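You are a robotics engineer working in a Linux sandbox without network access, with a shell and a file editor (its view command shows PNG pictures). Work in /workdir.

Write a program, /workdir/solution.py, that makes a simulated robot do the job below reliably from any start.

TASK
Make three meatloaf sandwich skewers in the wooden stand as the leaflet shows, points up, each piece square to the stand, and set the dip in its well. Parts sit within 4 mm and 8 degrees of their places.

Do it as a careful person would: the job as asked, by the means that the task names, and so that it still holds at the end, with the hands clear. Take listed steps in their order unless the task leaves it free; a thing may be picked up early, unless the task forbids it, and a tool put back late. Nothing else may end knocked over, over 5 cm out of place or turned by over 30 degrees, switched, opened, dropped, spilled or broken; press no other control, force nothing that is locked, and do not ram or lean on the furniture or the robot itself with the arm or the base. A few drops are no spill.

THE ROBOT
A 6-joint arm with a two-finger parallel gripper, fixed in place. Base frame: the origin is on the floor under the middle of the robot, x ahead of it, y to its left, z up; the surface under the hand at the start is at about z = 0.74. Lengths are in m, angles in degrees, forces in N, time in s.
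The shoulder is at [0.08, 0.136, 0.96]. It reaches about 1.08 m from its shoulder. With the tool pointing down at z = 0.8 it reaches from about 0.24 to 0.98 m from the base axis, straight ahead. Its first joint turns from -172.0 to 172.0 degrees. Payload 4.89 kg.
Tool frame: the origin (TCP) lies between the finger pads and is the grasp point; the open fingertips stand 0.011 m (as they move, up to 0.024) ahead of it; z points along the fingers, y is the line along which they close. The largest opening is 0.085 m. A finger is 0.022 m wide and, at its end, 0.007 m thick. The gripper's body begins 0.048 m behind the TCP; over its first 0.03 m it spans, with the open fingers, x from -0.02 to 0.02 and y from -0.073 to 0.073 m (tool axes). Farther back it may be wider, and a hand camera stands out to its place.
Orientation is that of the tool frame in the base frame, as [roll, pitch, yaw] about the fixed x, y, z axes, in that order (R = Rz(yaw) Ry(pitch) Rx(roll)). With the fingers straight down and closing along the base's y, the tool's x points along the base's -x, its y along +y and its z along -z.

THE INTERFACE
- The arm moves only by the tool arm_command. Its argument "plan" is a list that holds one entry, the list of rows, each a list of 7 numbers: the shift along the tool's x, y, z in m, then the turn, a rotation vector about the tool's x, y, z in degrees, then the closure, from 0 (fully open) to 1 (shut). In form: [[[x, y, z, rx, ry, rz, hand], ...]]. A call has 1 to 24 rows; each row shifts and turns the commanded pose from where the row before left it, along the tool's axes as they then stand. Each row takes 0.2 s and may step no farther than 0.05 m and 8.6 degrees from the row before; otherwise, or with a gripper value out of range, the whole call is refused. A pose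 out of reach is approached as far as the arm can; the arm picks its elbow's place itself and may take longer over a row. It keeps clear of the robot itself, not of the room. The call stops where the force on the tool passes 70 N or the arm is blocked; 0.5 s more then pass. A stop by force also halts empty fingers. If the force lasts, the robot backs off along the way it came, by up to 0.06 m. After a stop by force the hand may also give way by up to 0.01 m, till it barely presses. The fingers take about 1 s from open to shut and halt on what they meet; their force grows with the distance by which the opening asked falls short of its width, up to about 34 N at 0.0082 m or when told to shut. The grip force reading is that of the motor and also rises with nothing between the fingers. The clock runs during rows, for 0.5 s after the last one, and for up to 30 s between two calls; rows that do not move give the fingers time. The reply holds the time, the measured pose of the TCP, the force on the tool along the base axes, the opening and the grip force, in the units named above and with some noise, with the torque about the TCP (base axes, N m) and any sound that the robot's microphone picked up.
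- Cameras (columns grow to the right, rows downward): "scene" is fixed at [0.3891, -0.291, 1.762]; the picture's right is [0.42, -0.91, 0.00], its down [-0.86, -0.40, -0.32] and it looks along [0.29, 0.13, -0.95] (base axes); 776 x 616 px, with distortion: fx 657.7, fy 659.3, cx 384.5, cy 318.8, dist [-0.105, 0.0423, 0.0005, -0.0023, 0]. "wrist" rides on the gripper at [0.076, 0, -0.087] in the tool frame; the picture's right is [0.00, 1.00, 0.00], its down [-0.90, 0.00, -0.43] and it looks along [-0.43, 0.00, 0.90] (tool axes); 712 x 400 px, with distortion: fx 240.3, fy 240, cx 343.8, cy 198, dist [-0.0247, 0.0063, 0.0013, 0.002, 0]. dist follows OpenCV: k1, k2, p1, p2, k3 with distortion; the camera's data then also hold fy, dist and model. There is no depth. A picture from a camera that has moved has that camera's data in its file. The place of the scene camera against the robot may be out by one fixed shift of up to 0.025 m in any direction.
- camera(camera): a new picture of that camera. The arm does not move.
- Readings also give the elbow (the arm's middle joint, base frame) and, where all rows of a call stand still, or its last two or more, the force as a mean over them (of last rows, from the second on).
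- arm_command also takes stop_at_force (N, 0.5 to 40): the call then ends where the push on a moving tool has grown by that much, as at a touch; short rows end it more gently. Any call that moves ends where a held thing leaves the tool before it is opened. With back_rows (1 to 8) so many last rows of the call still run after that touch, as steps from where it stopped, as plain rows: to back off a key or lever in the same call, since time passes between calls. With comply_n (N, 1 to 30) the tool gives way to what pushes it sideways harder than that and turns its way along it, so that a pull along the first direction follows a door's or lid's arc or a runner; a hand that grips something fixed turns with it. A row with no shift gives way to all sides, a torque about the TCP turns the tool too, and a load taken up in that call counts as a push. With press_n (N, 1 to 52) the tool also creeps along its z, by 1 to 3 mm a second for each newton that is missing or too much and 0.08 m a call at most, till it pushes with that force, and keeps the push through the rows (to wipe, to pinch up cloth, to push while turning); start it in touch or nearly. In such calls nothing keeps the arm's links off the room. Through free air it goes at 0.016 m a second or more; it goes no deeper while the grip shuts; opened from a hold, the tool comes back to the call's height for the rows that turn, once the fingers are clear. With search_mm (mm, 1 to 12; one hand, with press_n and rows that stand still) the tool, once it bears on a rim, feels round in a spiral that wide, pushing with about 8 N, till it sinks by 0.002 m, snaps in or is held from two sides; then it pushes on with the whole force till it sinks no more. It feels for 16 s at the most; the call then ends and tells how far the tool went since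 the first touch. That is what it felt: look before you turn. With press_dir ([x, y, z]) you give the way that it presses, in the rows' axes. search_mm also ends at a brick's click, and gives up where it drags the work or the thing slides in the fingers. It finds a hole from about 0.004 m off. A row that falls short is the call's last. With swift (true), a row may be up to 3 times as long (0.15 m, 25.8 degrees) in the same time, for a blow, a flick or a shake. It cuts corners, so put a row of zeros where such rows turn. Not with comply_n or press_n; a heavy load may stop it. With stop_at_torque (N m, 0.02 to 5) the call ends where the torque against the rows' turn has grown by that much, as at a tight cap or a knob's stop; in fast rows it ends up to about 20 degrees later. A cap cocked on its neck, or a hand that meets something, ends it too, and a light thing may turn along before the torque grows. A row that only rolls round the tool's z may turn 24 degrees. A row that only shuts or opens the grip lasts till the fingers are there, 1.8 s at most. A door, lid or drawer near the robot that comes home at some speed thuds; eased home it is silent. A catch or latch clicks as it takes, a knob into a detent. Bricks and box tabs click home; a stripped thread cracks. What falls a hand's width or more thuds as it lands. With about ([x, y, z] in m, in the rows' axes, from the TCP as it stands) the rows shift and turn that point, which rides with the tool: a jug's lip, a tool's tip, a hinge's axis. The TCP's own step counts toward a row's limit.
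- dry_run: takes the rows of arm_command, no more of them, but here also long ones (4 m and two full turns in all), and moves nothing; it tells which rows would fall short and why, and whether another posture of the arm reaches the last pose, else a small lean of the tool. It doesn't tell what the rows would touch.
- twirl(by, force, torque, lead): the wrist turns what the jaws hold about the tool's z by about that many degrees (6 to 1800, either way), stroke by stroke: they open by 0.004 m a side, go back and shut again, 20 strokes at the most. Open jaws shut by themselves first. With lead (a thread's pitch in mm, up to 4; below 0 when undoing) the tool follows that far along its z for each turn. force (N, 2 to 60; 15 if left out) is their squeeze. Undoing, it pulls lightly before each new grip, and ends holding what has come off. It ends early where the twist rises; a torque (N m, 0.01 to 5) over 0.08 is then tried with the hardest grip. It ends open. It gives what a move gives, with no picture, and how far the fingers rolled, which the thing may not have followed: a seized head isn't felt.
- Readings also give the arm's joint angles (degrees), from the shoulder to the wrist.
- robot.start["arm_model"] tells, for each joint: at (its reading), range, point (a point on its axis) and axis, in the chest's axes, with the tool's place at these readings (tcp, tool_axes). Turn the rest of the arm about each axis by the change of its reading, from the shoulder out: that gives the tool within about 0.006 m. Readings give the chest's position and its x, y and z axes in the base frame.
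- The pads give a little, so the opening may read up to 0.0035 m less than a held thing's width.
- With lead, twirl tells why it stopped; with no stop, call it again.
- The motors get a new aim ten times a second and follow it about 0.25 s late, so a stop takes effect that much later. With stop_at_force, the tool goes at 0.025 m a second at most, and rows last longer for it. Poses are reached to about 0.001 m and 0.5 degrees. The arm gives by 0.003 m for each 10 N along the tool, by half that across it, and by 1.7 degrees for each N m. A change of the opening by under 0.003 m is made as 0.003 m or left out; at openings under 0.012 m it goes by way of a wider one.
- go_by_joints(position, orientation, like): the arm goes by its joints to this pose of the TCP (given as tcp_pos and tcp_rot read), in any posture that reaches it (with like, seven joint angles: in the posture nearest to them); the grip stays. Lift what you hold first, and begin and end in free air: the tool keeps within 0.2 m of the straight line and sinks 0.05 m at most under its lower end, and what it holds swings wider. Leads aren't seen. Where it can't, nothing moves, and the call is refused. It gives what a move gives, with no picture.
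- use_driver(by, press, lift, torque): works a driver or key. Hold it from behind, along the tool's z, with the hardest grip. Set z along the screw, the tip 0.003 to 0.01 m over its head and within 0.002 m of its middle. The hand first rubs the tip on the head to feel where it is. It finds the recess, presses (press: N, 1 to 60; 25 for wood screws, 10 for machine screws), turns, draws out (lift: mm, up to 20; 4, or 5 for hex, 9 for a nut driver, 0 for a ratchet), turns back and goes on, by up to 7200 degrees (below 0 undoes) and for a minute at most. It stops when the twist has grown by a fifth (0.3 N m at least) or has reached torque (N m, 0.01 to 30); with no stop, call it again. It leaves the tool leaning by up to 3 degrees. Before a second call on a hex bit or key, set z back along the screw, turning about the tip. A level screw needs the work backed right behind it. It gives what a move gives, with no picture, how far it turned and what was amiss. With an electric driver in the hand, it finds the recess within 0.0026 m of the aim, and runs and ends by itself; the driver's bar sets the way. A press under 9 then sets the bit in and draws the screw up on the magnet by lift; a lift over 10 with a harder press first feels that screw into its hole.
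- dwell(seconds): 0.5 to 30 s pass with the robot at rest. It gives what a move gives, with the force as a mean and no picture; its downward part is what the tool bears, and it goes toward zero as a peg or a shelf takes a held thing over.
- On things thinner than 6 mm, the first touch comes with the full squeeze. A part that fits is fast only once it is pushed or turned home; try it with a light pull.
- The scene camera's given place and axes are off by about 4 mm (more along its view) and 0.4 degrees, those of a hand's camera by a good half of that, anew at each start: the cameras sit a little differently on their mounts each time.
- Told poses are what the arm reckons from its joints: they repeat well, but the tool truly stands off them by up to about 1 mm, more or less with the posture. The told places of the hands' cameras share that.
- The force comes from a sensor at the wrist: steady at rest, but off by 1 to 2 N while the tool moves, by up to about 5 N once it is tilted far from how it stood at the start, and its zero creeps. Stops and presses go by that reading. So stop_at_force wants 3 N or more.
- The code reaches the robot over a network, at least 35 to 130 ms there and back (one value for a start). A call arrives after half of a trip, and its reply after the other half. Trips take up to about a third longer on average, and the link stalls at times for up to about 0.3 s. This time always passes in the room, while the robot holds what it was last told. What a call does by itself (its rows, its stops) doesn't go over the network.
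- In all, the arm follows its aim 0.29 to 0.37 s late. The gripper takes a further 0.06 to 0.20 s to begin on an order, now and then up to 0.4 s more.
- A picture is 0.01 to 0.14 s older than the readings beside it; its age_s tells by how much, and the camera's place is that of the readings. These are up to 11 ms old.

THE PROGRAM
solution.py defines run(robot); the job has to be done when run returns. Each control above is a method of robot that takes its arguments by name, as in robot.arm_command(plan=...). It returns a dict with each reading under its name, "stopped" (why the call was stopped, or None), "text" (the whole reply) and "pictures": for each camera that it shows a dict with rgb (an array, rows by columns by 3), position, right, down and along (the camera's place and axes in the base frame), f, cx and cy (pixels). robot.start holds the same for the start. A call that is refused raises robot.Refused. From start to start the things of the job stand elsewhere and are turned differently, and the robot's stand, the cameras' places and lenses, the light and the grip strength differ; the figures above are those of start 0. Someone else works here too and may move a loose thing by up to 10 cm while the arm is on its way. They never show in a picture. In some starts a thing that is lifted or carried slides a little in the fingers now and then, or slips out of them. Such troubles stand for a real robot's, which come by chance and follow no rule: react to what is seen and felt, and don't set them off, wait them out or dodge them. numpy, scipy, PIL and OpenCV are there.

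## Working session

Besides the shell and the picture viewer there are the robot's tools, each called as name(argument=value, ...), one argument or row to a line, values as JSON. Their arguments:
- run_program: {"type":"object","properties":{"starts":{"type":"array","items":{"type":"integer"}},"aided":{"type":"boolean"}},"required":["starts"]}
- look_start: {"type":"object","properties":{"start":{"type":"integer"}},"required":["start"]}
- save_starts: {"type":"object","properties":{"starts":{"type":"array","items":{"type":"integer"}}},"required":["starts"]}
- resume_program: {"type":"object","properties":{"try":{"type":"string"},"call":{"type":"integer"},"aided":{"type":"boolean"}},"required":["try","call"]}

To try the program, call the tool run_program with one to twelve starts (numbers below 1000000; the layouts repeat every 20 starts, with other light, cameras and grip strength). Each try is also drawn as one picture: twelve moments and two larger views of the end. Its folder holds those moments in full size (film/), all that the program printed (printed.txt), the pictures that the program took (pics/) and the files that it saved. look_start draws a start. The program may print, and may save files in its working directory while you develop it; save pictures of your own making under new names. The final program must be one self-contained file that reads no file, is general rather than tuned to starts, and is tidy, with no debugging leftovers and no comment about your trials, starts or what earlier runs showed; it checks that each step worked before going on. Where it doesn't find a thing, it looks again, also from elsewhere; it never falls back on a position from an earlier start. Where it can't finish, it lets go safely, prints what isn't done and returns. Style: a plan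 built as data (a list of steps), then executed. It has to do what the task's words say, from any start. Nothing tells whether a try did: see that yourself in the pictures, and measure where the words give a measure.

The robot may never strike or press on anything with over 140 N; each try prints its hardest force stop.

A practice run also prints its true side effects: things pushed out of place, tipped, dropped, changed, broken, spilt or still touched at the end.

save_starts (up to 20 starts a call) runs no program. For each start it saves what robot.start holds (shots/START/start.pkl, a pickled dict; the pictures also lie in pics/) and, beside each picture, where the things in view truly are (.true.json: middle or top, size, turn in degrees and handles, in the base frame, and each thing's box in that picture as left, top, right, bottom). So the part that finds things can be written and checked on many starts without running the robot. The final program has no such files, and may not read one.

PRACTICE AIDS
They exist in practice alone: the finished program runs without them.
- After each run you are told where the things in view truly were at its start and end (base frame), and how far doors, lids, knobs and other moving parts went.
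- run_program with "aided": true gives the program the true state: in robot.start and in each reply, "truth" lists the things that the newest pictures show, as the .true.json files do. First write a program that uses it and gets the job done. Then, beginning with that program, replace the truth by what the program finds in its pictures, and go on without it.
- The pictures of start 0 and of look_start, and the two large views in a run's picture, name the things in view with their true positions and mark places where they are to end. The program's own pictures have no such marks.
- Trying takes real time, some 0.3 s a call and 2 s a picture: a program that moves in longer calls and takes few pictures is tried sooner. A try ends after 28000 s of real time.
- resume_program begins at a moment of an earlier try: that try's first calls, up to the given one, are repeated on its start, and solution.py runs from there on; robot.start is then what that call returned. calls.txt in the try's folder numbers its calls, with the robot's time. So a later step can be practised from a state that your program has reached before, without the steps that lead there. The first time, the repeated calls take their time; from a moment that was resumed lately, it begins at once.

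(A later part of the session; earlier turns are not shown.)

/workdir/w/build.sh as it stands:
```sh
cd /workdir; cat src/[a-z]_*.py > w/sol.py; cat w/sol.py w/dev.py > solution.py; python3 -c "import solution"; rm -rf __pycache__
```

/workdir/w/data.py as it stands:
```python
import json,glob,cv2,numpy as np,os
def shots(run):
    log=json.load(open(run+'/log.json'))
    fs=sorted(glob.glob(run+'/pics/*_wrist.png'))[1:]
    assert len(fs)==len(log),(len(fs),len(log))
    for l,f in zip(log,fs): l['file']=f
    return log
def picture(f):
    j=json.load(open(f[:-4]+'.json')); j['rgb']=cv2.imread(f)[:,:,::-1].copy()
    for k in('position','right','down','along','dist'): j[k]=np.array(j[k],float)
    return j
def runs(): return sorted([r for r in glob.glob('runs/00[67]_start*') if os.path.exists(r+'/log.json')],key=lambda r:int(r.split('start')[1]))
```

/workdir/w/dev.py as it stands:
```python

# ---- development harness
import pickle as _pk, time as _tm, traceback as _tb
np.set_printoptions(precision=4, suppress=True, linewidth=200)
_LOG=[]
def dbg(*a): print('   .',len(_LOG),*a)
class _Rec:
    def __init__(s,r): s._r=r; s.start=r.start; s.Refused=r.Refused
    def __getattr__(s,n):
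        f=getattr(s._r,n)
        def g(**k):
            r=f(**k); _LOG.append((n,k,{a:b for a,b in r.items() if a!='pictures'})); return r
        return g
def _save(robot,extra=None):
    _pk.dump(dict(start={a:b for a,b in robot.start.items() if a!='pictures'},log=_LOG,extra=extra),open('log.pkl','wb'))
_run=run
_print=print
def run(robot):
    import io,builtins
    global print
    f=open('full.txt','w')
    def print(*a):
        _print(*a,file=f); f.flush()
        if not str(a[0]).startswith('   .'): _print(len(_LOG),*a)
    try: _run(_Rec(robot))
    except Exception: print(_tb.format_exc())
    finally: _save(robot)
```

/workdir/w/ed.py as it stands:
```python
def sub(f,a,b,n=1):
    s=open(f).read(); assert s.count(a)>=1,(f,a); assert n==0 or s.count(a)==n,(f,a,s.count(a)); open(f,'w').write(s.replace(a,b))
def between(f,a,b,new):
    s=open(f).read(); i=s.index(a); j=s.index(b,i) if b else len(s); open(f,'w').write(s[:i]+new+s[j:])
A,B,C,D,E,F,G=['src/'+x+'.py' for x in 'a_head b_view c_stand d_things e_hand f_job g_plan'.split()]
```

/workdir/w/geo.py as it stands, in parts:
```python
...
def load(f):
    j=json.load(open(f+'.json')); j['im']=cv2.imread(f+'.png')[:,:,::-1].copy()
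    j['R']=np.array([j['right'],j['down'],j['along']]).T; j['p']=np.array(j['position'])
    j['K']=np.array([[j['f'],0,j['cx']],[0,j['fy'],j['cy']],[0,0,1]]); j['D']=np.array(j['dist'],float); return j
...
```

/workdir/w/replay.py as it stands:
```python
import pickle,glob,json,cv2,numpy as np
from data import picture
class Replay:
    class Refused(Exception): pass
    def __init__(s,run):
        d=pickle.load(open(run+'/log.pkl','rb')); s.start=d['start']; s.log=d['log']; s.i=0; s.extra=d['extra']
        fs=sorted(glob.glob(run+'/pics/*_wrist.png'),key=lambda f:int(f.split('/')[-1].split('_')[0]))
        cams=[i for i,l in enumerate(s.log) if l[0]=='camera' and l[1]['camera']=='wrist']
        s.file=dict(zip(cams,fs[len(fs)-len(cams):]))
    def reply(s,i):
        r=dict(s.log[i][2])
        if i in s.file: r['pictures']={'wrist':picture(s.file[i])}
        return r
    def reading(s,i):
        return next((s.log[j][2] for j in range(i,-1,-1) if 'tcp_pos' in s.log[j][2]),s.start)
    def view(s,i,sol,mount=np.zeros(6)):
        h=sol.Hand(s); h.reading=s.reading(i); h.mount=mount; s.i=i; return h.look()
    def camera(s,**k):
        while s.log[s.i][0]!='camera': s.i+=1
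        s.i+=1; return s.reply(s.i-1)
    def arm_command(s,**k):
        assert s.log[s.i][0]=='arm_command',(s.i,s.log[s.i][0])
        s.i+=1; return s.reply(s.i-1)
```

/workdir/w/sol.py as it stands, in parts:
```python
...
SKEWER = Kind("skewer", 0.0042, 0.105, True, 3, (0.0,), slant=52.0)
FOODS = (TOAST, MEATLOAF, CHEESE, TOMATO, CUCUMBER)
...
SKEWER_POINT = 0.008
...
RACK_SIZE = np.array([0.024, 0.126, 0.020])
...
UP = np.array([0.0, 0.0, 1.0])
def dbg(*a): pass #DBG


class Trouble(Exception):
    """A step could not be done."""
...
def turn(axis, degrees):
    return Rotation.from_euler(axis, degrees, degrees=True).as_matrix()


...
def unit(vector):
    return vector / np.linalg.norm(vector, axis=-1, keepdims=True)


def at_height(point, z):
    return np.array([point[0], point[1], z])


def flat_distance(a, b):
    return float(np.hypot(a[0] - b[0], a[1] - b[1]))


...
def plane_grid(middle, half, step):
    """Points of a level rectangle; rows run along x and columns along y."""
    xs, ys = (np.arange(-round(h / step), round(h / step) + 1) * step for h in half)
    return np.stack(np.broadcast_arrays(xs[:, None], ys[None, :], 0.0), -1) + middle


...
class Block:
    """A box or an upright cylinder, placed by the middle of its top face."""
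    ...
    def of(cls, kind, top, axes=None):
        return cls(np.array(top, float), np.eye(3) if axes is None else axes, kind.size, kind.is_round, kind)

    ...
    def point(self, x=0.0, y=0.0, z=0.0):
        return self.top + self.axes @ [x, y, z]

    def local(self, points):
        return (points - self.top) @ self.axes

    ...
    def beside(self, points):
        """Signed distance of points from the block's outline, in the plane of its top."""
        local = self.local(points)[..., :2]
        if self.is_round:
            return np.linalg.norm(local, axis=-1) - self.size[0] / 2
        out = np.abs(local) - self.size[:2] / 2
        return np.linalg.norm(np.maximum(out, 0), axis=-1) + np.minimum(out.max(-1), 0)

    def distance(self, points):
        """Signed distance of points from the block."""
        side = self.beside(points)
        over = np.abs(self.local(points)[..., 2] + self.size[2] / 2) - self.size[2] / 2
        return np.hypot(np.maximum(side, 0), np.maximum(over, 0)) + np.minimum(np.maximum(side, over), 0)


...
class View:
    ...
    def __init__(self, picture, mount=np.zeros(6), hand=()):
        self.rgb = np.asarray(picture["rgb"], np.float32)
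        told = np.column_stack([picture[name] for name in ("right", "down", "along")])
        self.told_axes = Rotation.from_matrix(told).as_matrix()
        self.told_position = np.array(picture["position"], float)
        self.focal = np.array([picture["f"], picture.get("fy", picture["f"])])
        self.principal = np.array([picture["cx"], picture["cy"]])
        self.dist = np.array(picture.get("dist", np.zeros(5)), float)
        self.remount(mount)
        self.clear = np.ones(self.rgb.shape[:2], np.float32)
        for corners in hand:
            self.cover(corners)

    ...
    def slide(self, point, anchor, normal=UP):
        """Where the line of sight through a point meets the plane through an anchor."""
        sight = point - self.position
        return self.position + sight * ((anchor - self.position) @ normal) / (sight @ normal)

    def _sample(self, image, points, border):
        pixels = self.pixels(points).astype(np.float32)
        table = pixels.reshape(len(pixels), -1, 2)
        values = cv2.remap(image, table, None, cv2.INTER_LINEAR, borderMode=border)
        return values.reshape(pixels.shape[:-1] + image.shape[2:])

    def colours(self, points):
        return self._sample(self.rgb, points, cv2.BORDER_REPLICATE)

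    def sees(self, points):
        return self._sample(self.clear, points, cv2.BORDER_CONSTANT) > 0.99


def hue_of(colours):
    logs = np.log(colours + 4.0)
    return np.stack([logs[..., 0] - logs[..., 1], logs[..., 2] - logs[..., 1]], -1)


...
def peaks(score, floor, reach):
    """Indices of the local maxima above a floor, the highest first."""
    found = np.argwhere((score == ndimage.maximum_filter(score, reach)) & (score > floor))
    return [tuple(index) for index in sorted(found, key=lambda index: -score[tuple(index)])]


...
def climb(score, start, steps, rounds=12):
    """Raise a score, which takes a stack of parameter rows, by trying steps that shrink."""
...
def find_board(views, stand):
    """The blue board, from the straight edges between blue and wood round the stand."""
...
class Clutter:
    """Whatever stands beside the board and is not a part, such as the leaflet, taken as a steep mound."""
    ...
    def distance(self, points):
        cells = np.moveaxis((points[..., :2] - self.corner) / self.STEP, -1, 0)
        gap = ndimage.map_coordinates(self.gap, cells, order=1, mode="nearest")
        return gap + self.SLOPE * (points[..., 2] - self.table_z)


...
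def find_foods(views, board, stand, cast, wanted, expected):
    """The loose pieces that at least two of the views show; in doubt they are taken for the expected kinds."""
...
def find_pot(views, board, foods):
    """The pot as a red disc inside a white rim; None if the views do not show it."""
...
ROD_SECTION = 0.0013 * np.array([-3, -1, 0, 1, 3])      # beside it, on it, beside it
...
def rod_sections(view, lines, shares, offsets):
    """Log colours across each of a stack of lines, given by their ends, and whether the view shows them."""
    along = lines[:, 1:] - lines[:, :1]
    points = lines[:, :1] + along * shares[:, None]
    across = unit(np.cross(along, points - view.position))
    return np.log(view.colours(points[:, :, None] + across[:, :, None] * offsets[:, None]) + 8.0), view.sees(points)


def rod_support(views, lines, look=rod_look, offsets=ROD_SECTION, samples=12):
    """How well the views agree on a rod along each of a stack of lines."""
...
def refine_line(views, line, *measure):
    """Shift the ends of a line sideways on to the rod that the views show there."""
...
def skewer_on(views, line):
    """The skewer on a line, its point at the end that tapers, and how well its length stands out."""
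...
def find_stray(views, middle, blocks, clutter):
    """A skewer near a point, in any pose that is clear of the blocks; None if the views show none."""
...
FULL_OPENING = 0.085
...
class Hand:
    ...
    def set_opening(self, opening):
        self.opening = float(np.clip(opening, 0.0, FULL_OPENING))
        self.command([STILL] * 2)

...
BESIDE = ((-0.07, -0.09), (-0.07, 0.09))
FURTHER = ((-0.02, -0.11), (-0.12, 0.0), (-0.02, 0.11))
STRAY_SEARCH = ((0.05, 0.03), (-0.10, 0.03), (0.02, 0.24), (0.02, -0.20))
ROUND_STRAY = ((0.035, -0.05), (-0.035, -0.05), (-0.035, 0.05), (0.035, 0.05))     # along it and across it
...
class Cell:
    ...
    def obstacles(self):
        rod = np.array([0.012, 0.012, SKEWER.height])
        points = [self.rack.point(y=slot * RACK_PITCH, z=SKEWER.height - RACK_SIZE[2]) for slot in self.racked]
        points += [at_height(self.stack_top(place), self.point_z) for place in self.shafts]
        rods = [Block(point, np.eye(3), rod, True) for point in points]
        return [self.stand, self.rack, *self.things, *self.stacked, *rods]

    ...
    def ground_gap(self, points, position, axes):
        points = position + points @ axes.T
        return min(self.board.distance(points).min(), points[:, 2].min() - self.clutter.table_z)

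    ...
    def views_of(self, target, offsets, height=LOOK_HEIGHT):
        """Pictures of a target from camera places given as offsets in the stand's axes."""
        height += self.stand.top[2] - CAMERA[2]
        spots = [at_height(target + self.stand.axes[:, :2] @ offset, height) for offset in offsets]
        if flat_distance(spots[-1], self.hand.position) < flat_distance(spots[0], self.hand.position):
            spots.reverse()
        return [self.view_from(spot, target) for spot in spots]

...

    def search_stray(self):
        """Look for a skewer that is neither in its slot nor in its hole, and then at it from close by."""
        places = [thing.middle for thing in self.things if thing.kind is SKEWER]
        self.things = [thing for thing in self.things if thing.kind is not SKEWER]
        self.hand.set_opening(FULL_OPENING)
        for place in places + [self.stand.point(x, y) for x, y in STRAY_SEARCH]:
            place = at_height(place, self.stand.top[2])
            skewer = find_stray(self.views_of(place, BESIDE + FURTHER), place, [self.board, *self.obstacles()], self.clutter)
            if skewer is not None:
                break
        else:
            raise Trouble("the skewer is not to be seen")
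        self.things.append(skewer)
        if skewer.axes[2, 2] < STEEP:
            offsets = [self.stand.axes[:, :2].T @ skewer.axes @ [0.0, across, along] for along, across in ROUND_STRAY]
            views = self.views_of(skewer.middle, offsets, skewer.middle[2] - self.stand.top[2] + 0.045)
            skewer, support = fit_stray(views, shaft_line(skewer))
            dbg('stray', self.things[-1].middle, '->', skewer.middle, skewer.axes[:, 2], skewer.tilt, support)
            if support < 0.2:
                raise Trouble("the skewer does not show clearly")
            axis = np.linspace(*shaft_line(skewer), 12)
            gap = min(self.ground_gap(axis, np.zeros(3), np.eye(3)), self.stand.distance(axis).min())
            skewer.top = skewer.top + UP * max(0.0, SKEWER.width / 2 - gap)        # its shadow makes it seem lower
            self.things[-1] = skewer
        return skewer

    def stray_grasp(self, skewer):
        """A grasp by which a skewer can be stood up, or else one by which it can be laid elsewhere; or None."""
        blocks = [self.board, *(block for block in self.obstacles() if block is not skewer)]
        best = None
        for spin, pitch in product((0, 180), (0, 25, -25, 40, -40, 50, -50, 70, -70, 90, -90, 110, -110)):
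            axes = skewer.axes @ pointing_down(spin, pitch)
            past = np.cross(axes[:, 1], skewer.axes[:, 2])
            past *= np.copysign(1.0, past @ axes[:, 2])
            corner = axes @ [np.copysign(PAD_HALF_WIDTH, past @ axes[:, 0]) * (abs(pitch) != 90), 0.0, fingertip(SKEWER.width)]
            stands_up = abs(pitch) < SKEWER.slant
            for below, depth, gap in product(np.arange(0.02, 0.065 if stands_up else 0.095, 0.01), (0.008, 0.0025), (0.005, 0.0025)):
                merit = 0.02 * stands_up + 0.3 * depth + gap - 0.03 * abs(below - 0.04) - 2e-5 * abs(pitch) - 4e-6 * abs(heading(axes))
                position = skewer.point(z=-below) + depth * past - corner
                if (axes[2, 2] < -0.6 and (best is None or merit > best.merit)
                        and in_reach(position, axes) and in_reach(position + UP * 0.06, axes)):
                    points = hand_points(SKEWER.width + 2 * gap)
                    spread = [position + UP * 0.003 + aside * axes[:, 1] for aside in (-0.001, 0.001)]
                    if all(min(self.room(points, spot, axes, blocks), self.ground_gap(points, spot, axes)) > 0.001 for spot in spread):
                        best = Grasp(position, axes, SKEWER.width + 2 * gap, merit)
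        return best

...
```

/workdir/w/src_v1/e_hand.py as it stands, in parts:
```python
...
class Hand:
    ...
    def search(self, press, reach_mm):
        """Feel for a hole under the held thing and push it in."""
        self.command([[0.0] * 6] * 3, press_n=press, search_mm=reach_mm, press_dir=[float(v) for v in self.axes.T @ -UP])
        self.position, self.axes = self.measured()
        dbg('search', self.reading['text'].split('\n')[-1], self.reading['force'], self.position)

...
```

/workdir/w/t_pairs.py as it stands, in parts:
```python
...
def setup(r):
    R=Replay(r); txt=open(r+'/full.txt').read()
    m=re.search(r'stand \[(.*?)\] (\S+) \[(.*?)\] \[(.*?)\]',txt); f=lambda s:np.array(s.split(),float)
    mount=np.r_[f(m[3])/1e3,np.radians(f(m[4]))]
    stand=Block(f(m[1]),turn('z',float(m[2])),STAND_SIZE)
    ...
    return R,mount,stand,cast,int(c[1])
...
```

View /workdir/w/v.png

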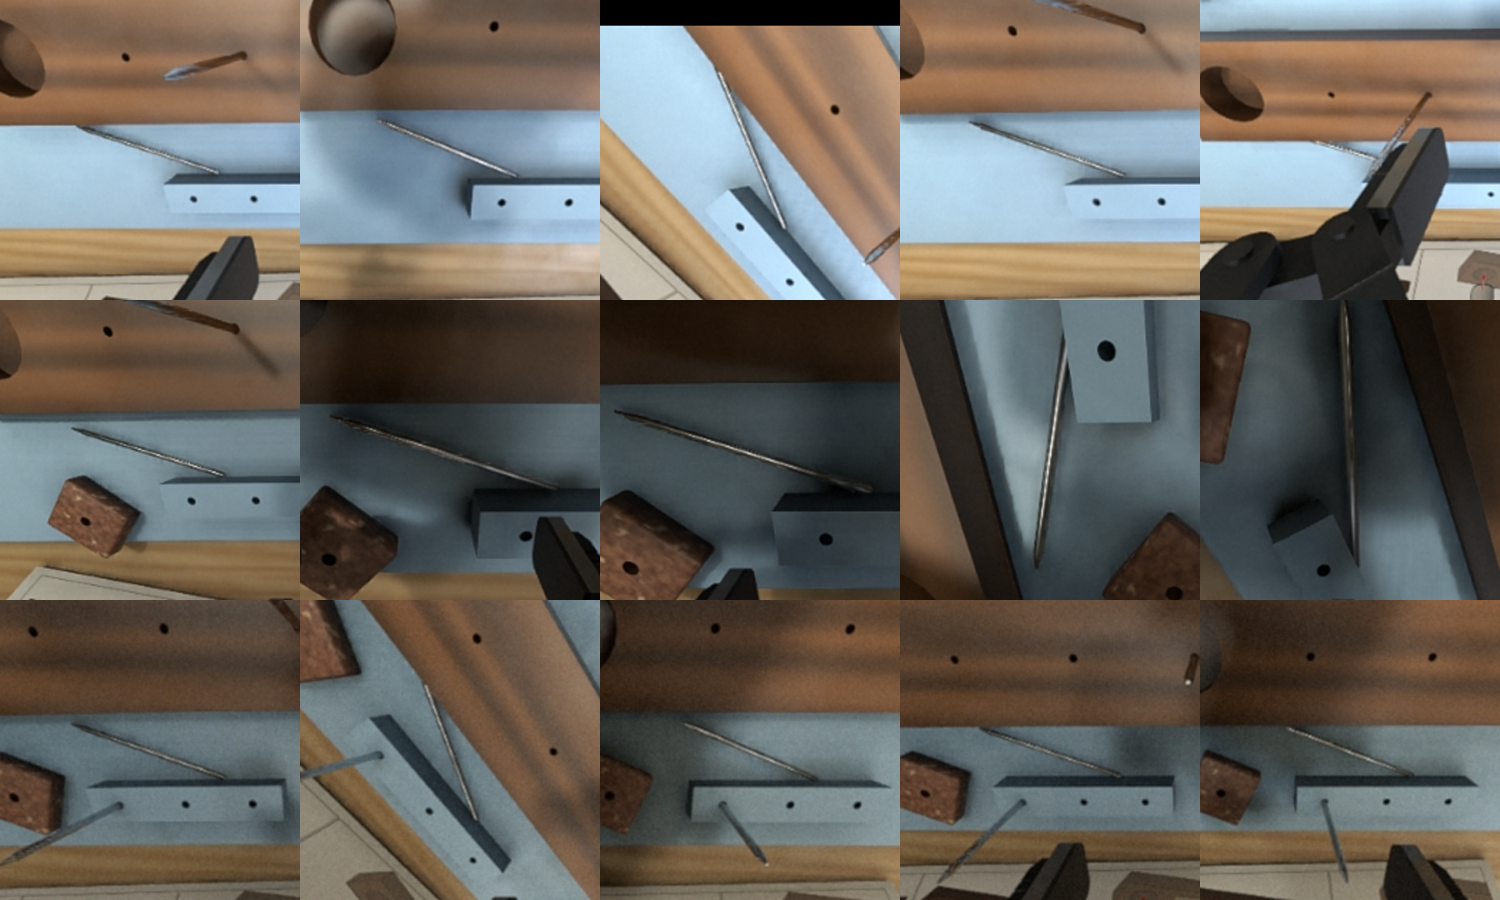

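```bash
cd /workdir && python3 - <<'E'
import sys,glob,os,re,numpy as np; sys.path.insert(0,'w')
from replay import Replay
for r in sorted(glob.glob('runs/01[0-5]*')+glob.glob('runs/01[89]*')):
    if not os.path.exists(r+'/full.txt'): continue
    L=open(r+'/full.txt').read().split('\n'); R=None
    for k,l in enumerate(L):
        if 'slipped out' in l:
            R=R or Replay(r)
            g=[int(m[1]) for x in L[:k] for m in [re.match(r'\s+\. (\d+) grip',x)] if m][-1]
            e=[int(m[1]) for x in L[:k] for m in [re.match(r'\s+\. (\d+)',x)] if m][-1]
            d=np.array(R.reading(e-1)['tcp_pos'])-R.reading(g-1)['tcp_pos']
            print(r[5:],l.split(':')[1][:14],'moved since the grip: sideways %.0f up %.0f mm'%(np.hypot(*d[:2])*1e3,d[2]*1e3))
E
```

```text
011_start41  the toast sli moved since the grip: sideways 1 up 124 mm
011_start42  the tomato sl moved since the grip: sideways 562 up 112 mm
011_start42  the cheese sl moved since the grip: sideways 194 up 124 mm
011_start42  the cheese sl moved since the grip: sideways 134 up 126 mm
015_start41  the toast sli moved since the grip: sideways 335 up 32 mm
015_start41  the cheese sl moved since the grip: sideways 0 up 31 mm
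015_start46  the meatloaf  moved since the grip: sideways 274 up 56 mm
018_start48  the toast sli moved since the grip: sideways 1 up 44 mm
018_start52  the meatloaf  moved since the grip: sideways 0 up 32 mm
019_start47  the toast sli moved since the grip: sideways 161 up 44 mm
019_start50  the tomato sl moved since the grip: sideways 0 up 44 mm
019_start57  the meatloaf  moved since the grip: sideways 58 up 44 mm
019_start59  the toast sli moved since the grip: sideways 0 up 125 mm
```

```bash
cd /workdir && grep -l CLOSE runs/*/full.txt; cat w/exp3.py | head -40; python3 - <<'E'
import sys; sys.path.insert(0,'w')
from replay import Replay
R=Replay('runs/020_start47')
for i in (207,273): print([t for t in R.log[i][2]['truth'] if 'steel' in t['name'] and t.get('tilt',0)>30])
E
```

```text
runs/016_start41/full.txt
runs/016_start42/full.txt
runs/016_start47/full.txt
runs/016_start50/full.txt

def run(robot):
    cell=Cell(robot); hand=cell.hand
    for s in PLAN[:2]: carry_out(cell,s)
    rng=np.random.default_rng(int(abs(robot.start['tcp_pos'][1])*1e6+robot.start['tcp_pos'][0]*1e5))
    for place in range(3):
        cell.take_from_rack()
        hole=stand_holes(cell.stand)[place]
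        goal=hand.pose_for(hole+UP*(.105+.018),cell.stand.axes)[0]; f=rng.uniform(0,.85)
        hand.move(at_height(hand.position,goal[2])); p0=hand.position.copy()
        hand.move(p0+f*(goal-p0)+1e-4); hand.load=None; hand.opening=.012
        hand.move(goal,step=.02)
        hand.shift(UP*.06); robot.dwell(seconds=4)
        dbg('SURVEY',place,f); cell.survey_views(SURVEYS[0])
        T={tuple(t['centre']):t for l in _LOG[-17:] for t in l[2].get('truth',[]) if 'steel' in t['name']}.values()
        print(place,round(f,2),[(t['centre'],t['yaw'],t.get('tilt')) for t in T if t['centre'][2]<.8])
    for t in T:
        if t['centre'][2]<.8:
            dbg('CLOSE',t); cell.views_of(np.array(t['centre']),BESIDE); cell.views_of(np.array(t['centre']),FURTHER)
[{'name': 'steel skewer', 'centre': [0.78, -0.101, 0.754], 'size': [0.004, 0.004, 0.105], 'yaw': 161.0, 'tilt': 90, 'foot_top_z': [0.751, 0.757]}]
[{'name': 'steel skewer', 'centre': [0.775, -0.1, 0.754], 'size': [0.004, 0.004, 0.105], 'yaw': 161.0, 'tilt': 90, 'foot_top_z': [0.751, 0.757]}]
```

```bash
cd /workdir && cat > w/mk_stray.py <<'E'
import sys; sys.path.insert(0,'w')
from t_pairs import *
def work(r):
    R,mount,stand,cast,n0=setup(r); txt=open(r+'/full.txt').read(); cams=sorted(R.file)
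    S=[R.view(i,sol,mount) for i in cams if n0-17<i<n0]
    board=find_board(S,stand); things=find_foods(S,board,stand,cast,lambda p:True,[k for k in FOODS for _ in range(k.count)])
    pot=find_pot(S,board,things); things+=[pot] if pot else []
    clutter=Clutter(S,board,things); rack=Block(stand.point(.1,.029,-.004),stand.axes,RACK_SIZE)
    out=[]; seen=[]
    for m in re.finditer(r'\. (\d+) (find_stray|stray \[|CLOSE)',txt):
        n=int(m[1]); kind='close' if m[2]=='stray [' else 'search'
        idx=[i for i in cams if i>n][:5] if m[2]=='CLOSE' else [i for i in cams if i<n][-(4 if kind=='close' else 5):]
        T=list({tuple(t['centre']):t for i in idx for t in R.log[i][2].get('truth',[]) if 'steel' in t['name']}.values())
        lying=[t for t in T if 20<t.get('tilt',0)<160]
        views=[R.view(i,sol,mount) for i in idx]
        aim=np.mean([v.position for v in views],0)
        key=(kind,tuple(np.round(aim,2)),tuple(tuple(t['centre']) for t in lying))
        if key in seen: continue
        seen.append(key)
        rods=[Block(np.array(t['centre'])+UP*.0525,np.eye(3),np.array([.012,.012,.105]),True) for t in T if t not in lying]
        out.append(dict(r=r[5:],n=n,kind=kind,idx=idx,run=r,mount=mount,stand=stand,board=board,rack=rack,things=things,clutter=clutter,rods=rods,lying=lying))
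    return out
if __name__=='__main__':
    old=pickle.load(open('w/stray.pkl','rb')) if '-a' in sys.argv else []
    rs=[r for g in sys.argv[1:] for r in sorted(glob.glob(g))]
    D=old+[o for out in Pool(2).imap(work,rs) for o in out]
    pickle.dump(D,open('w/stray.pkl','wb')); print(len(D),sum(d['kind']=='close' for d in D))
E
python3 w/mk_stray.py 'runs/016*' 'runs/017*' 'runs/020*'
cat > w/t_stray2.py <<'E'
import sys,time; sys.path.insert(0,'w')
from t_pairs import *
def true_line(t):
    az=np.radians(t['yaw']+90); ti=np.radians(t['tilt']); return np.array([np.cos(az)*np.sin(ti),np.sin(az)*np.sin(ti),np.cos(ti)])
def work(d):
    R=Replay(d['run']); views=[R.view(i,sol,d['mount']) for i in d['idx']]
    log=[]; sol.dbg=lambda *a: log.append(a); t0=time.time()
    place=at_height(np.mean([v.position for v in views],0)+d['stand'].axes[:,0]*.06,d['stand'].top[2])
    near=[t for t in d['lying'] if flat_distance(t['centre'],place)<.15]
    find_stray(views,place,[d['board'],d['stand'],d['rack'],*d['things'],*d['rods']],d['clutter'])
    fits=log[-1][1]
    err=lambda m:min([np.linalg.norm(m-t['centre']) for t in d['lying']],default=1)
    good=[(s,round(err(m)*1e3,1)) for m,s in fits if err(m)<.012]; bad=[(s,*np.round(d['stand'].local(m)*1e3)) for m,s in fits if err(m)>=.012]
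    return d['r'],d['n'],'true',[tuple(np.round(d['stand'].local(np.array(t['centre']))*1e3).astype(int).tolist())+(t['tilt'],) for t in near][:1 if not good else 0],'good',np.array(max(good,default=())),'bad',np.array(max(bad,default=())),'%.0fs'%(time.time()-t0)
if __name__=='__main__':
    D=[d for d in pickle.load(open('w/stray.pkl','rb')) if d['kind']=='search' and re.search(sys.argv[1],d['r'])]
    for o in Pool(2).imap(work,D): print(*o)
E
python3 w/t_stray2.py .
```

```text
53 19
016_start41 146 true [] good [0.57 7.1 ] bad [] 11s
016_start41 157 true [] good [0.61 1.9 ] bad [] 11s
016_start41 167 true [] good [0.58 2.2 ] bad [] 12s
016_start42 146 true [] good [0.59 2.5 ] bad [] 12s
016_start42 157 true [] good [0.6 2.4] bad [] 11s
016_start42 167 true [] good [0.6 2.4] bad [] 11s
016_start47 146 true [] good [0.55 2.9 ] bad [] 11s
016_start47 157 true [] good [0.67 2.2 ] bad [] 11s
016_start50 146 true [] good [0.58 1.5 ] bad [] 12s
016_start50 157 true [] good [0.52 1.9 ] bad [] 12s
016_start50 167 true [] good [0.5 2.4] bad [] 12s
017_start41 96 true [] good [0.46 1.4 ] bad [  0.27 181.    75.   -28.  ] 12s
017_start41 195 true [] good [0.65 1.9 ] bad [] 13s
017_start41 294 true [] good [0.64 1.2 ] bad [] 13s
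017_start42 96 true [] good [0.64 2.  ] bad [] 15s
017_start42 277 true [] good [0.63 2.6 ] bad [] 17s
017_start47 96 true [] good [0.62 1.6 ] bad [] 15s
017_start47 195 true [] good [0.43 1.9 ] bad [] 15s
017_start47 295 true [] good [0.59 2.8 ] bad [] 16s
017_start50 96 true [] good [0.64 1.9 ] bad [  0.29 170.    50.   -31.  ] 15s
017_start50 194 true [] good [0.61 1.5 ] bad [] 16s
017_start50 302 true [] good [0.57 1.5 ] bad [] 15s
020_start42 191 true [(69, -48, -21, 90)] good [] bad [] 17s
020_start42 201 true [] good [] bad [] 17s
020_start42 211 true [] good [] bad [  0.26 189.    81.   -31.  ] 17s
020_start42 266 true [] good [] bad [  0.54 239.   -69.     5.  ] 16s
020_start42 321 true [] good [] bad [  0.53 344.   -41.     6.  ] 15s
020_start42 377 true [] good [] bad [  0.5 359.  -38.    6. ] 14s
020_start42 435 true [] good [] bad [  0.52 359.   -38.     6.  ] 19s
020_start47 193 true [] good [0.28 3.4 ] bad [] 19s
020_start47 259 true [(64, -45, -22, 90)] good [] bad [] 20s
020_start49 150 true [(68, 5, -22, 90)] good [] bad [   0.33    7.   -153.     20.  ] 21s
020_start49 199 true [] good [] bad [   0.36  101.   -379.    -30.  ] 17s
020_start49 254 true [] good [] bad [] 18s
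```

```bash
cd /workdir && cat > w/t_sec.py <<'E'
import sys; sys.path.insert(0,'w')
from t_stray2 import *
D=pickle.load(open('w/stray.pkl','rb'))
rows=[]
for d in D:
    if (d['r'][:3]=='020' and d['n'] in(191,193,259,150,208,274)) or (d['r']=='017_start41' and d['n'] in(96,111)):
        R=Replay(d['run']); views=[R.view(i,sol,d['mount']) for i in d['idx']]
        t=d['lying'][0]; u=true_line(t); c=np.array(t['centre']); line=np.array([c-u*.045,c+u*.045])
        line=refine_line(views,line,rod_look,ROD_SECTION,40)
        print(d['r'],d['n'],d['kind'],'support',rod_support(views,line[None],samples=40),'each',np.array([rod_support([v]*3,line[None],samples=40)[0] for v in views]),'ends',skewer_on(views,line)[1])
        ims=[]
        for v in views:
            s,seen=rod_sections(v,line.mean(0)+np.array([[0*u,unit(line[1]-line[0])]]),np.arange(-.07,.07,.00025),np.arange(-.006,.006,.00025))
            ims.append(np.clip((np.exp(s[0])-8)*1.3,0,255).transpose(1,0,2))
        while len(ims)<5: ims.append(ims[0]*0)
        rows.append(np.vstack(ims))
while len(rows)%2: rows.append(rows[0]*0)
cv2.imwrite('w/v.png',np.vstack([np.hstack(rows[k:k+2]) for k in range(0,len(rows),2)])[...,::-1].astype(np.uint8))
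E
python3 w/t_sec.py
```

```text
017_start41 96 search support [0.69] each [0.68 0.73 0.   0.   0.  ] ends 0.31533587
017_start41 111 close support [0.68] each [0.68 0.7  0.66 0.67] ends 0.38106275
020_start42 191 search support [0.4] each [0.38 0.4  0.45 0.35 0.43] ends 0.12176619
020_start47 193 search support [0.44] each [0.45 0.47 0.33 0.44 0.52] ends 0.13279068
020_start47 208 close support [0.47] each [0.36 0.52 0.47 0.54] ends 0.26937026
020_start47 259 search support [0.43] each [0.48 0.29 0.52 0.43 0.46] ends 0.16587389
020_start47 274 close support [0.48] each [0.5  0.52 0.58 0.35] ends 0.14383103
020_start49 150 search support [0.4] each [0.45 0.38 0.43 0.37 0.4 ] ends 0.13336526
```

View /workdir/w/v.png

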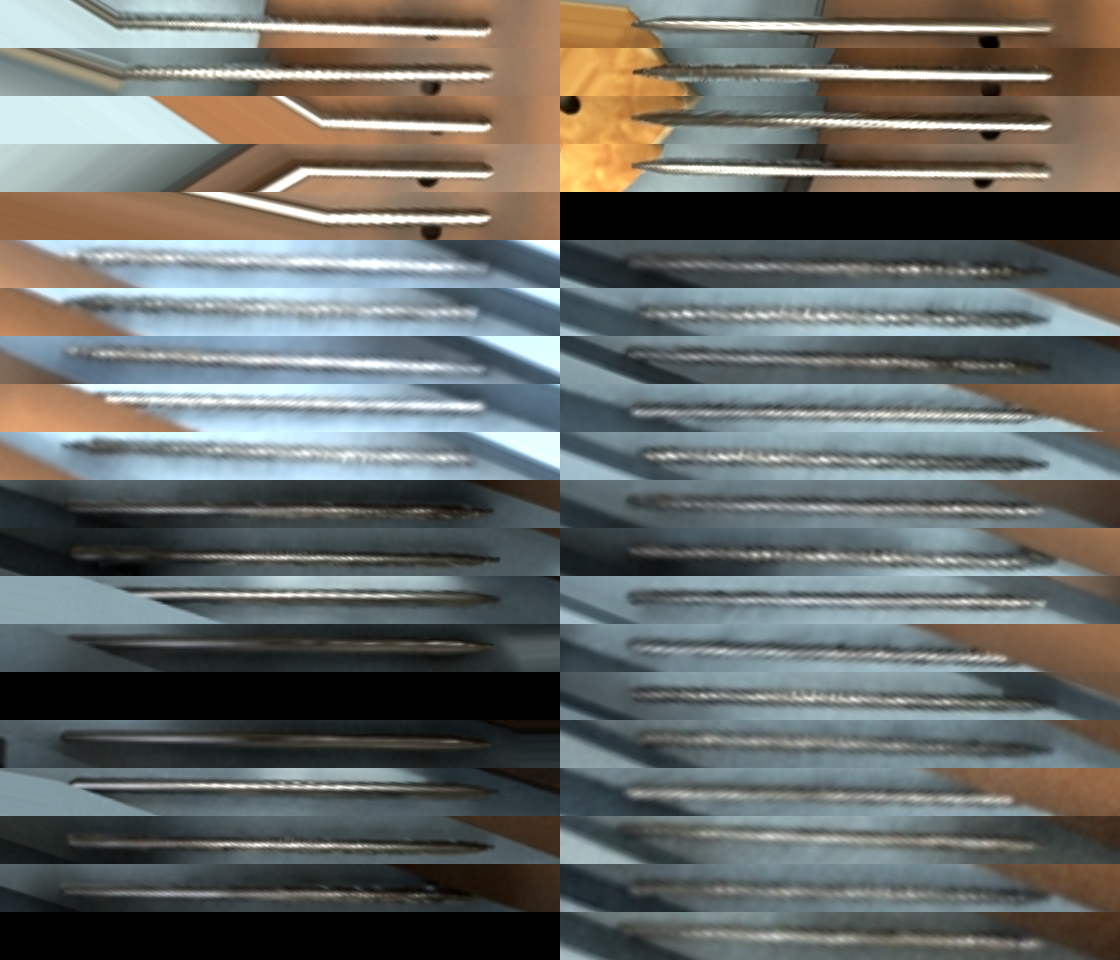

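```bash
cd /workdir && cp src/d_tstray.py w/d_tstray_old.py && cat > src/d_tstray.py <<'E'
# --------------------------------------------------------------------------- a skewer that has gone astray

ROD_SECTION = 0.0012 * np.array([-3, -1, 0, 1, 3])      # beside it, on it, beside it
UPRIGHT = 0.98                                          # upward part of the direction of a skewer that stands


def tones(colours):
    """Colours in terms that set steel apart: its hue counts for more than its glint."""
    return np.concatenate([2.2 * hue_of(colours), np.log(colours.mean(-1, keepdims=True) + 8.0)], -1)


def rod_look(sections):
    """How much tones at ROD_SECTION look like a thin rod on an even ground, from 0 to 1."""
    left, inner, right = sections[..., :1, :], sections[..., 1:4, :], sections[..., 4:, :]
    differs = np.sqrt(np.minimum(*(np.linalg.norm(inner - side, axis=-1) for side in (left, right)))).mean(-1) ** 2
    differs = (differs - 0.5 * np.linalg.norm(left - right, axis=-1)[..., 0]).clip(0)
    return differs / (differs + 0.25)


def rod_axes(along):
    """Axes with z along a rod and y level."""
    level = unit(np.cross(UP, along) + [0.0, 1e-9, 0.0])
    return np.column_stack([np.cross(level, unit(along)), level, unit(along)])


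def rod_sections(view, lines, shares, offsets):
    """Tones across each of a stack of lines, given by their ends, and whether the view shows them."""
    along = lines[:, 1:] - lines[:, :1]
    points = lines[:, :1] + along * shares[:, None]
    across = unit(np.cross(along, points - view.position))
    return tones(view.colours(points[:, :, None] + across[:, :, None] * offsets[:, None])), view.sees(points)


def rod_support(views, lines, samples=12):
    """How well the views agree on a rod along each of a stack of lines."""
    total = looks = 0.0
    for view in views:
        sections, seen = rod_sections(view, lines, np.linspace(0.0, 1.0, samples), ROD_SECTION)
        share = seen.mean(1)
        total = total + share * np.log(0.05 + (rod_look(sections) * seen).mean(1) / np.maximum(share, 0.01))
        looks = looks + share
    return (np.exp(total / np.maximum(looks, 0.01)) - 0.05) * (looks > 2)


def thin_lines(view, middle, clutter, count=10):
    """The stretches of thin line that stand out most in a view, laid on the level of a point."""
    step, half = ROD_SECTION[3], 0.032
    found = []
    for yaw in range(0, 180, 5):
        grid = middle + plane_grid(np.zeros(3), (0.2, 0.2), step) @ turn("z", yaw).T
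        image = tones(view.colours(grid))
        look = rod_look(np.stack([np.roll(image, round(offset / step), 1) for offset in ROD_SECTION], -2))
        look *= view.sees(grid) & (clutter.distance(grid) > 0.015)
        look = ndimage.uniform_filter1d(look, round(2 * half / step), axis=0, mode="constant")
        found += [(look[index], grid[index], turn("z", yaw)[:, 0]) for index in peaks(look, 0.15, 25)[:count]]
    lines = []
    for _, point, along in sorted(found, key=lambda line: -line[0]):
        if all(np.linalg.norm(point - np.linspace(*line, 5), axis=1).min() > 0.012 for line in lines):
            lines.append(np.array([point - half * along, point + half * along]))
    return lines[:count]


def refine_line(views, line):
    """Shift the ends of a line sideways on to the rod that the views show there."""
    def shifted(rows):
        return line + rows.reshape(-1, 2, 2) @ rod_axes(line[1] - line[0])[:, :2].T

    row, _ = climb(lambda rows: rod_support(views, shifted(rows), 60), np.zeros(4), (0.001,) * 4, 14)
    return shifted(row)[0]


def skewer_on(views, line):
    """The skewer on a line, its point at the end that tapers."""
    step = 0.0005
    along, lengths, offsets = unit(line[1] - line[0]), np.arange(-220, 221) * step, np.arange(-9, 10) * 0.0004
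    evidence = 0.0
    for view in views:
        (section,), (seen,) = rod_sections(view, line.mean(0) + np.array([[0 * along, along]]), lengths, offsets)
        left, right = section[:, :2].mean(1), section[:, -2:].mean(1)
        grounds = left[:, None], right[:, None], np.linspace(left, right, len(offsets), axis=1)
        differs = np.min([np.linalg.norm(section - ground, axis=-1) for ground in grounds], axis=0)
        evidence = evidence + (np.tanh(differs / 0.25) - 0.55) * seen[:, None]
    skewer_on.evidence = evidence #DBG

    def fit(sign):
        below = SKEWER.height / 2 - sign * np.arange(-105, 106) * step
        shape = np.abs(offsets) < SKEWER.width / 2 * np.clip(below / SKEWER_POINT, 0.15, 1)[:, None]
        scores = sum(np.correlate(column, mask.astype(float)) for column, mask in zip(evidence.T, shape.T))
        return scores.max(), lengths[105 + scores.argmax()], sign

    fits = [fit(sign) for sign in ((np.sign(along[2]),) if abs(along[2]) > UPRIGHT else (1, -1))]
    _, middle, sign = max(fits)
    dbg('skewer_on', along * sign, abs(fits[0][0] - fits[-1][0]))
    return Block.of(SKEWER, line.mean(0) + along * (middle + sign * SKEWER.height / 2), rod_axes(sign * along))


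def shaft_line(skewer):
    """The ends of the part of a skewer that is as thick as can be."""
    return np.array([skewer.point(z=-SKEWER_POINT), skewer.point(z=0.002 - SKEWER.height)])


def fit_stray(views, line):
    """The skewer near a line, and the support that the views give it; a line that runs on loses support."""
    for _ in range(2):
        skewer = skewer_on(views, refine_line(views, line))
        line = shaft_line(skewer)
    beyond = [[skewer.point(z=z), skewer.point(z=z + 0.025)] for z in (0.005, -SKEWER.height - 0.03)]
    support, *runs_on = rod_support(views, np.array([line, *beyond]), 40)
    return skewer, support - 0.5 * max(runs_on)


def can_rest(skewer, blocks, table_z):
    """Whether a skewer is clear of the blocks and yet borne by them on both sides of its middle, or stands in one."""
    axis = np.linspace(skewer.top, skewer.point(z=-SKEWER.height), 21)
    gaps = np.min([axis[:, 2] - table_z, *(block.distance(axis) for block in blocks)], axis=0)
    if skewer.axes[2, 2] > UPRIGHT:
        return gaps[-1] < 0.004 and gaps[:14].min() > 0.0
    return gaps.min() > -0.004 and max(gaps[:12].min(), gaps[9:].min()) < 0.007


def find_stray(views, middle, blocks, clutter):
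    """A skewer near a point, in any pose that the blocks allow; None if the views show none."""
    heights = middle[2] + np.arange(-0.036, 0.1, 0.004)
    guesses = []
    for view in views:
        for line in thin_lines(view, middle, clutter):
            first, second = ([view.slide(end, at_height(end, z)) for z in heights] for end in line)
            lines = np.array([(a, b) for a in first for b in second if np.linalg.norm(a - b) < SKEWER.height])
            inner = np.linspace(lines[:, 0], lines[:, 1], 5)
            free = np.min([block.distance(inner).mean(0) for block in (*blocks, clutter)], axis=0) > 0.0
            support = rod_support(views, lines) * free
            guesses.append((support.max(), lines[support.argmax()]))
    fits = [fit_stray(views, line) for support, line in sorted(guesses, key=lambda guess: -guess[0])[:8] if support > 0.2]
    fits = [(skewer, support) for skewer, support in fits if support > 0.2 and can_rest(skewer, blocks, clutter.table_z)
            and clutter.distance(at_height(skewer.middle, clutter.table_z)[None]) > 0.012]
    dbg('find_stray', [(fit[0].middle, round(fit[1], 2)) for fit in fits])
    return max(fits, key=lambda fit: fit[1])[0] if fits else None


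E
python3 - <<'E'
import sys; sys.path.insert(0,'w')
from ed import *
sub(B,'''        self.clear = np.ones(self.rgb.shape[:2], np.float32)
''','''        self.clear = np.ones(self.rgb.shape[:2], np.float32)
        self.screens = ()           # level blocks that hide what lies lower behind them
''')
sub(B,'''        return self.position + sight * ((anchor - self.position) @ normal) / (sight @ normal)''','''        return self.position + sight * ((anchor - self.position) @ normal / (sight @ normal))[..., None]''')
sub(B,'''        return self._sample(self.clear, points, cv2.BORDER_CONSTANT) > 0.99''','''        seen = self._sample(self.clear, points, cv2.BORDER_CONSTANT) > 0.99
        for block in self.screens:
            seen &= (points[..., 2] > block.top[2] - 0.002) | (block.beside(self.slide(points, block.top)) > 0.002)
        return seen''')
between(F,'    def search_stray','    def stray_grasp','''    def views_past_blocks(self, *arguments):
        views = self.views_of(*arguments)
        for view in views:
            view.screens = self.stand, self.rack
        return views

    def search_stray(self):
        """Look for a skewer that is neither in its slot nor in its hole, and then at it from close by."""
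        places = [thing.middle for thing in self.things if thing.kind is SKEWER]
        self.things = [thing for thing in self.things if thing.kind is not SKEWER]
        self.hand.set_opening(FULL_OPENING)
        for place in places + [self.stand.point(x, y) for x, y in STRAY_SEARCH]:
            place, blocks = at_height(place, self.stand.top[2]), [self.board, *self.obstacles()]
            skewer = find_stray(self.views_past_blocks(place, BESIDE + FURTHER), place, blocks, self.clutter)
            if skewer is not None and skewer.axes[2, 2] < UPRIGHT:
                skewer = self.inspect_stray(skewer)
            if skewer is not None:
                self.things.append(skewer)
                return skewer
        raise Trouble("the skewer is not to be seen")

    def inspect_stray(self, guess):
        """A lying skewer as seen from close by; None if it does not show there."""
        offsets = [self.stand.axes[:, :2].T @ guess.axes @ [0.0, across, along] for along, across in ROUND_STRAY]
        self.things.append(guess)
        views = self.views_past_blocks(guess.middle, offsets, guess.middle[2] - self.stand.top[2] + 0.045)
        self.things.remove(guess)
        skewer, support = fit_stray(views, shaft_line(guess))
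        dbg('stray', guess.middle, '->', skewer.middle, skewer.axes[:, 2], skewer.tilt, support)
        axis = np.linspace(*shaft_line(skewer), 12)
        gap = min(self.ground_gap(axis, np.zeros(3), np.eye(3)), self.stand.distance(axis).min())
        skewer.top = skewer.top + UP * max(0.0, SKEWER.width / 2 - gap)        # its shadow makes it seem lower
        return skewer if support > 0.25 else None

''')
sub(F,'STEEP','UPRIGHT',0)
sub('w/t_stray2.py',"    log=[]; sol.dbg","    for v in views: v.screens=d['stand'],d['rack']\n    log=[]; sol.dbg")
E
sh w/build.sh; python3 w/t_stray2.py '017|020'
```

```text
017_start41 96 true [] good [0.64 1.1 ] bad [] 33s
017_start41 195 true [] good [0.66 0.8 ] bad [] 33s
017_start41 294 true [] good [0.62 0.4 ] bad [] 33s
017_start42 96 true [] good [0.58 1.7 ] bad [] 34s
017_start42 277 true [] good [0.63 1.4 ] bad [] 29s
017_start47 96 true [] good [0.65 1.7 ] bad [] 29s
017_start47 195 true [] good [0.48 1.6 ] bad [] 26s
017_start47 295 true [] good [0.63 1.4 ] bad [] 26s
017_start50 96 true [] good [0.58 1.9 ] bad [] 27s
017_start50 194 true [] good [0.57 2.2 ] bad [] 25s
017_start50 302 true [] good [0.58 1.9 ] bad [] 28s
020_start42 191 true [] good [0.42 2.5 ] bad [] 31s
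020_start42 201 true [] good [] bad [] 37s
020_start42 211 true [] good [] bad [] 35s
020_start42 266 true [] good [] bad [] 35s
020_start42 321 true [] good [] bad [] 35s
020_start42 377 true [] good [] bad [] 38s
020_start42 435 true [] good [] bad [] 35s
020_start47 193 true [] good [0.45 3.5 ] bad [] 34s
020_start47 259 true [] good [0.42 1.1 ] bad [] 36s
020_start49 150 true [] good [0.42 6.6 ] bad [] 34s
020_start49 199 true [] good [0.38 3.  ] bad [   0.36   99.   -379.    -28.  ] 38s
020_start49 254 true [] good [] bad [] 36s
```

```bash
cd /workdir && ls && ls src w && wc -l src/*.py && cat w/build.sh && cat w/dev.py
```

```text
pics
runs
shots
solution.py
src
start0
w
src:
a_head.py
b_view.py
c_stand.py
d_things.py
d_tstray.py
e_hand.py
f_job.py
g_plan.py

w:
a.png
b.png
base.py
build.sh
cal.pkl
d_tstray_old.py
data.py
dev.py
ed.py
exp1.py
exp2.py
exp3.py
exp4.py
exp5.py
false.pkl
feat.pkl
geo.py
hues.pkl
leaf0.png
m0.png
m1.png
m2.png
m3.png
m4.png
mk_stray.py
mont.py
replay.py
show.py
sol.py
sol_old.py
src_v1
src_v2
src_v3
stats.py
stray.pkl
t1.py
t_008.py
t_cal.py
t_deca.py
t_depth.py
t_dot.py
t_err.py
t_false.py
t_feat.py
t_grasp.py
t_held.py
t_hue.py
t_hues.py
t_miss.py
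t_pairs.py
t_point.py
t_point2.py
t_sec.py
t_shaft.py
t_skew.py
t_slide.py
t_stand1.py
t_stray.py
t_stray2.py
t_things.py
t_why.py
v.png
  168 src/a_head.py
  139 src/b_view.py
  237 src/c_stand.py
  277 src/d_things.py
  139 src/d_tstray.py
  273 src/e_hand.py
  717 src/f_job.py
   54 src/g_plan.py
 2004 total
cd /workdir; cat src/[a-z]_*.py > w/sol.py; cat w/sol.py w/dev.py > solution.py; python3 -c "import solution"; rm -rf __pycache__

# ---- development harness
import pickle as _pk, time as _tm, traceback as _tb
np.set_printoptions(precision=4, suppress=True, linewidth=200)
_LOG=[]
def dbg(*a): print('   .',len(_LOG),*a)
class _Rec:
    def __init__(s,r): s._r=r; s.start=r.start; s.Refused=r.Refused
    def __getattr__(s,n):
        f=getattr(s._r,n)
        def g(**k):
            r=f(**k); _LOG.append((n,k,{a:b for a,b in r.items() if a!='pictures'})); return r
        return g
def _save(robot,extra=None):
    _pk.dump(dict(start={a:b for a,b in robot.start.items() if a!='pictures'},log=_LOG,extra=extra),open('log.pkl','wb'))
_run=run
_print=print
def run(robot):
    import io,builtins
    global print
    f=open('full.txt','w')
    def print(*a):
        _print(*a,file=f); f.flush()
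        if not str(a[0]).startswith('   .'): _print(len(_LOG),*a)
    try: _run(_Rec(robot))
    except Exception: print(_tb.format_exc())
    finally: _save(robot)
```

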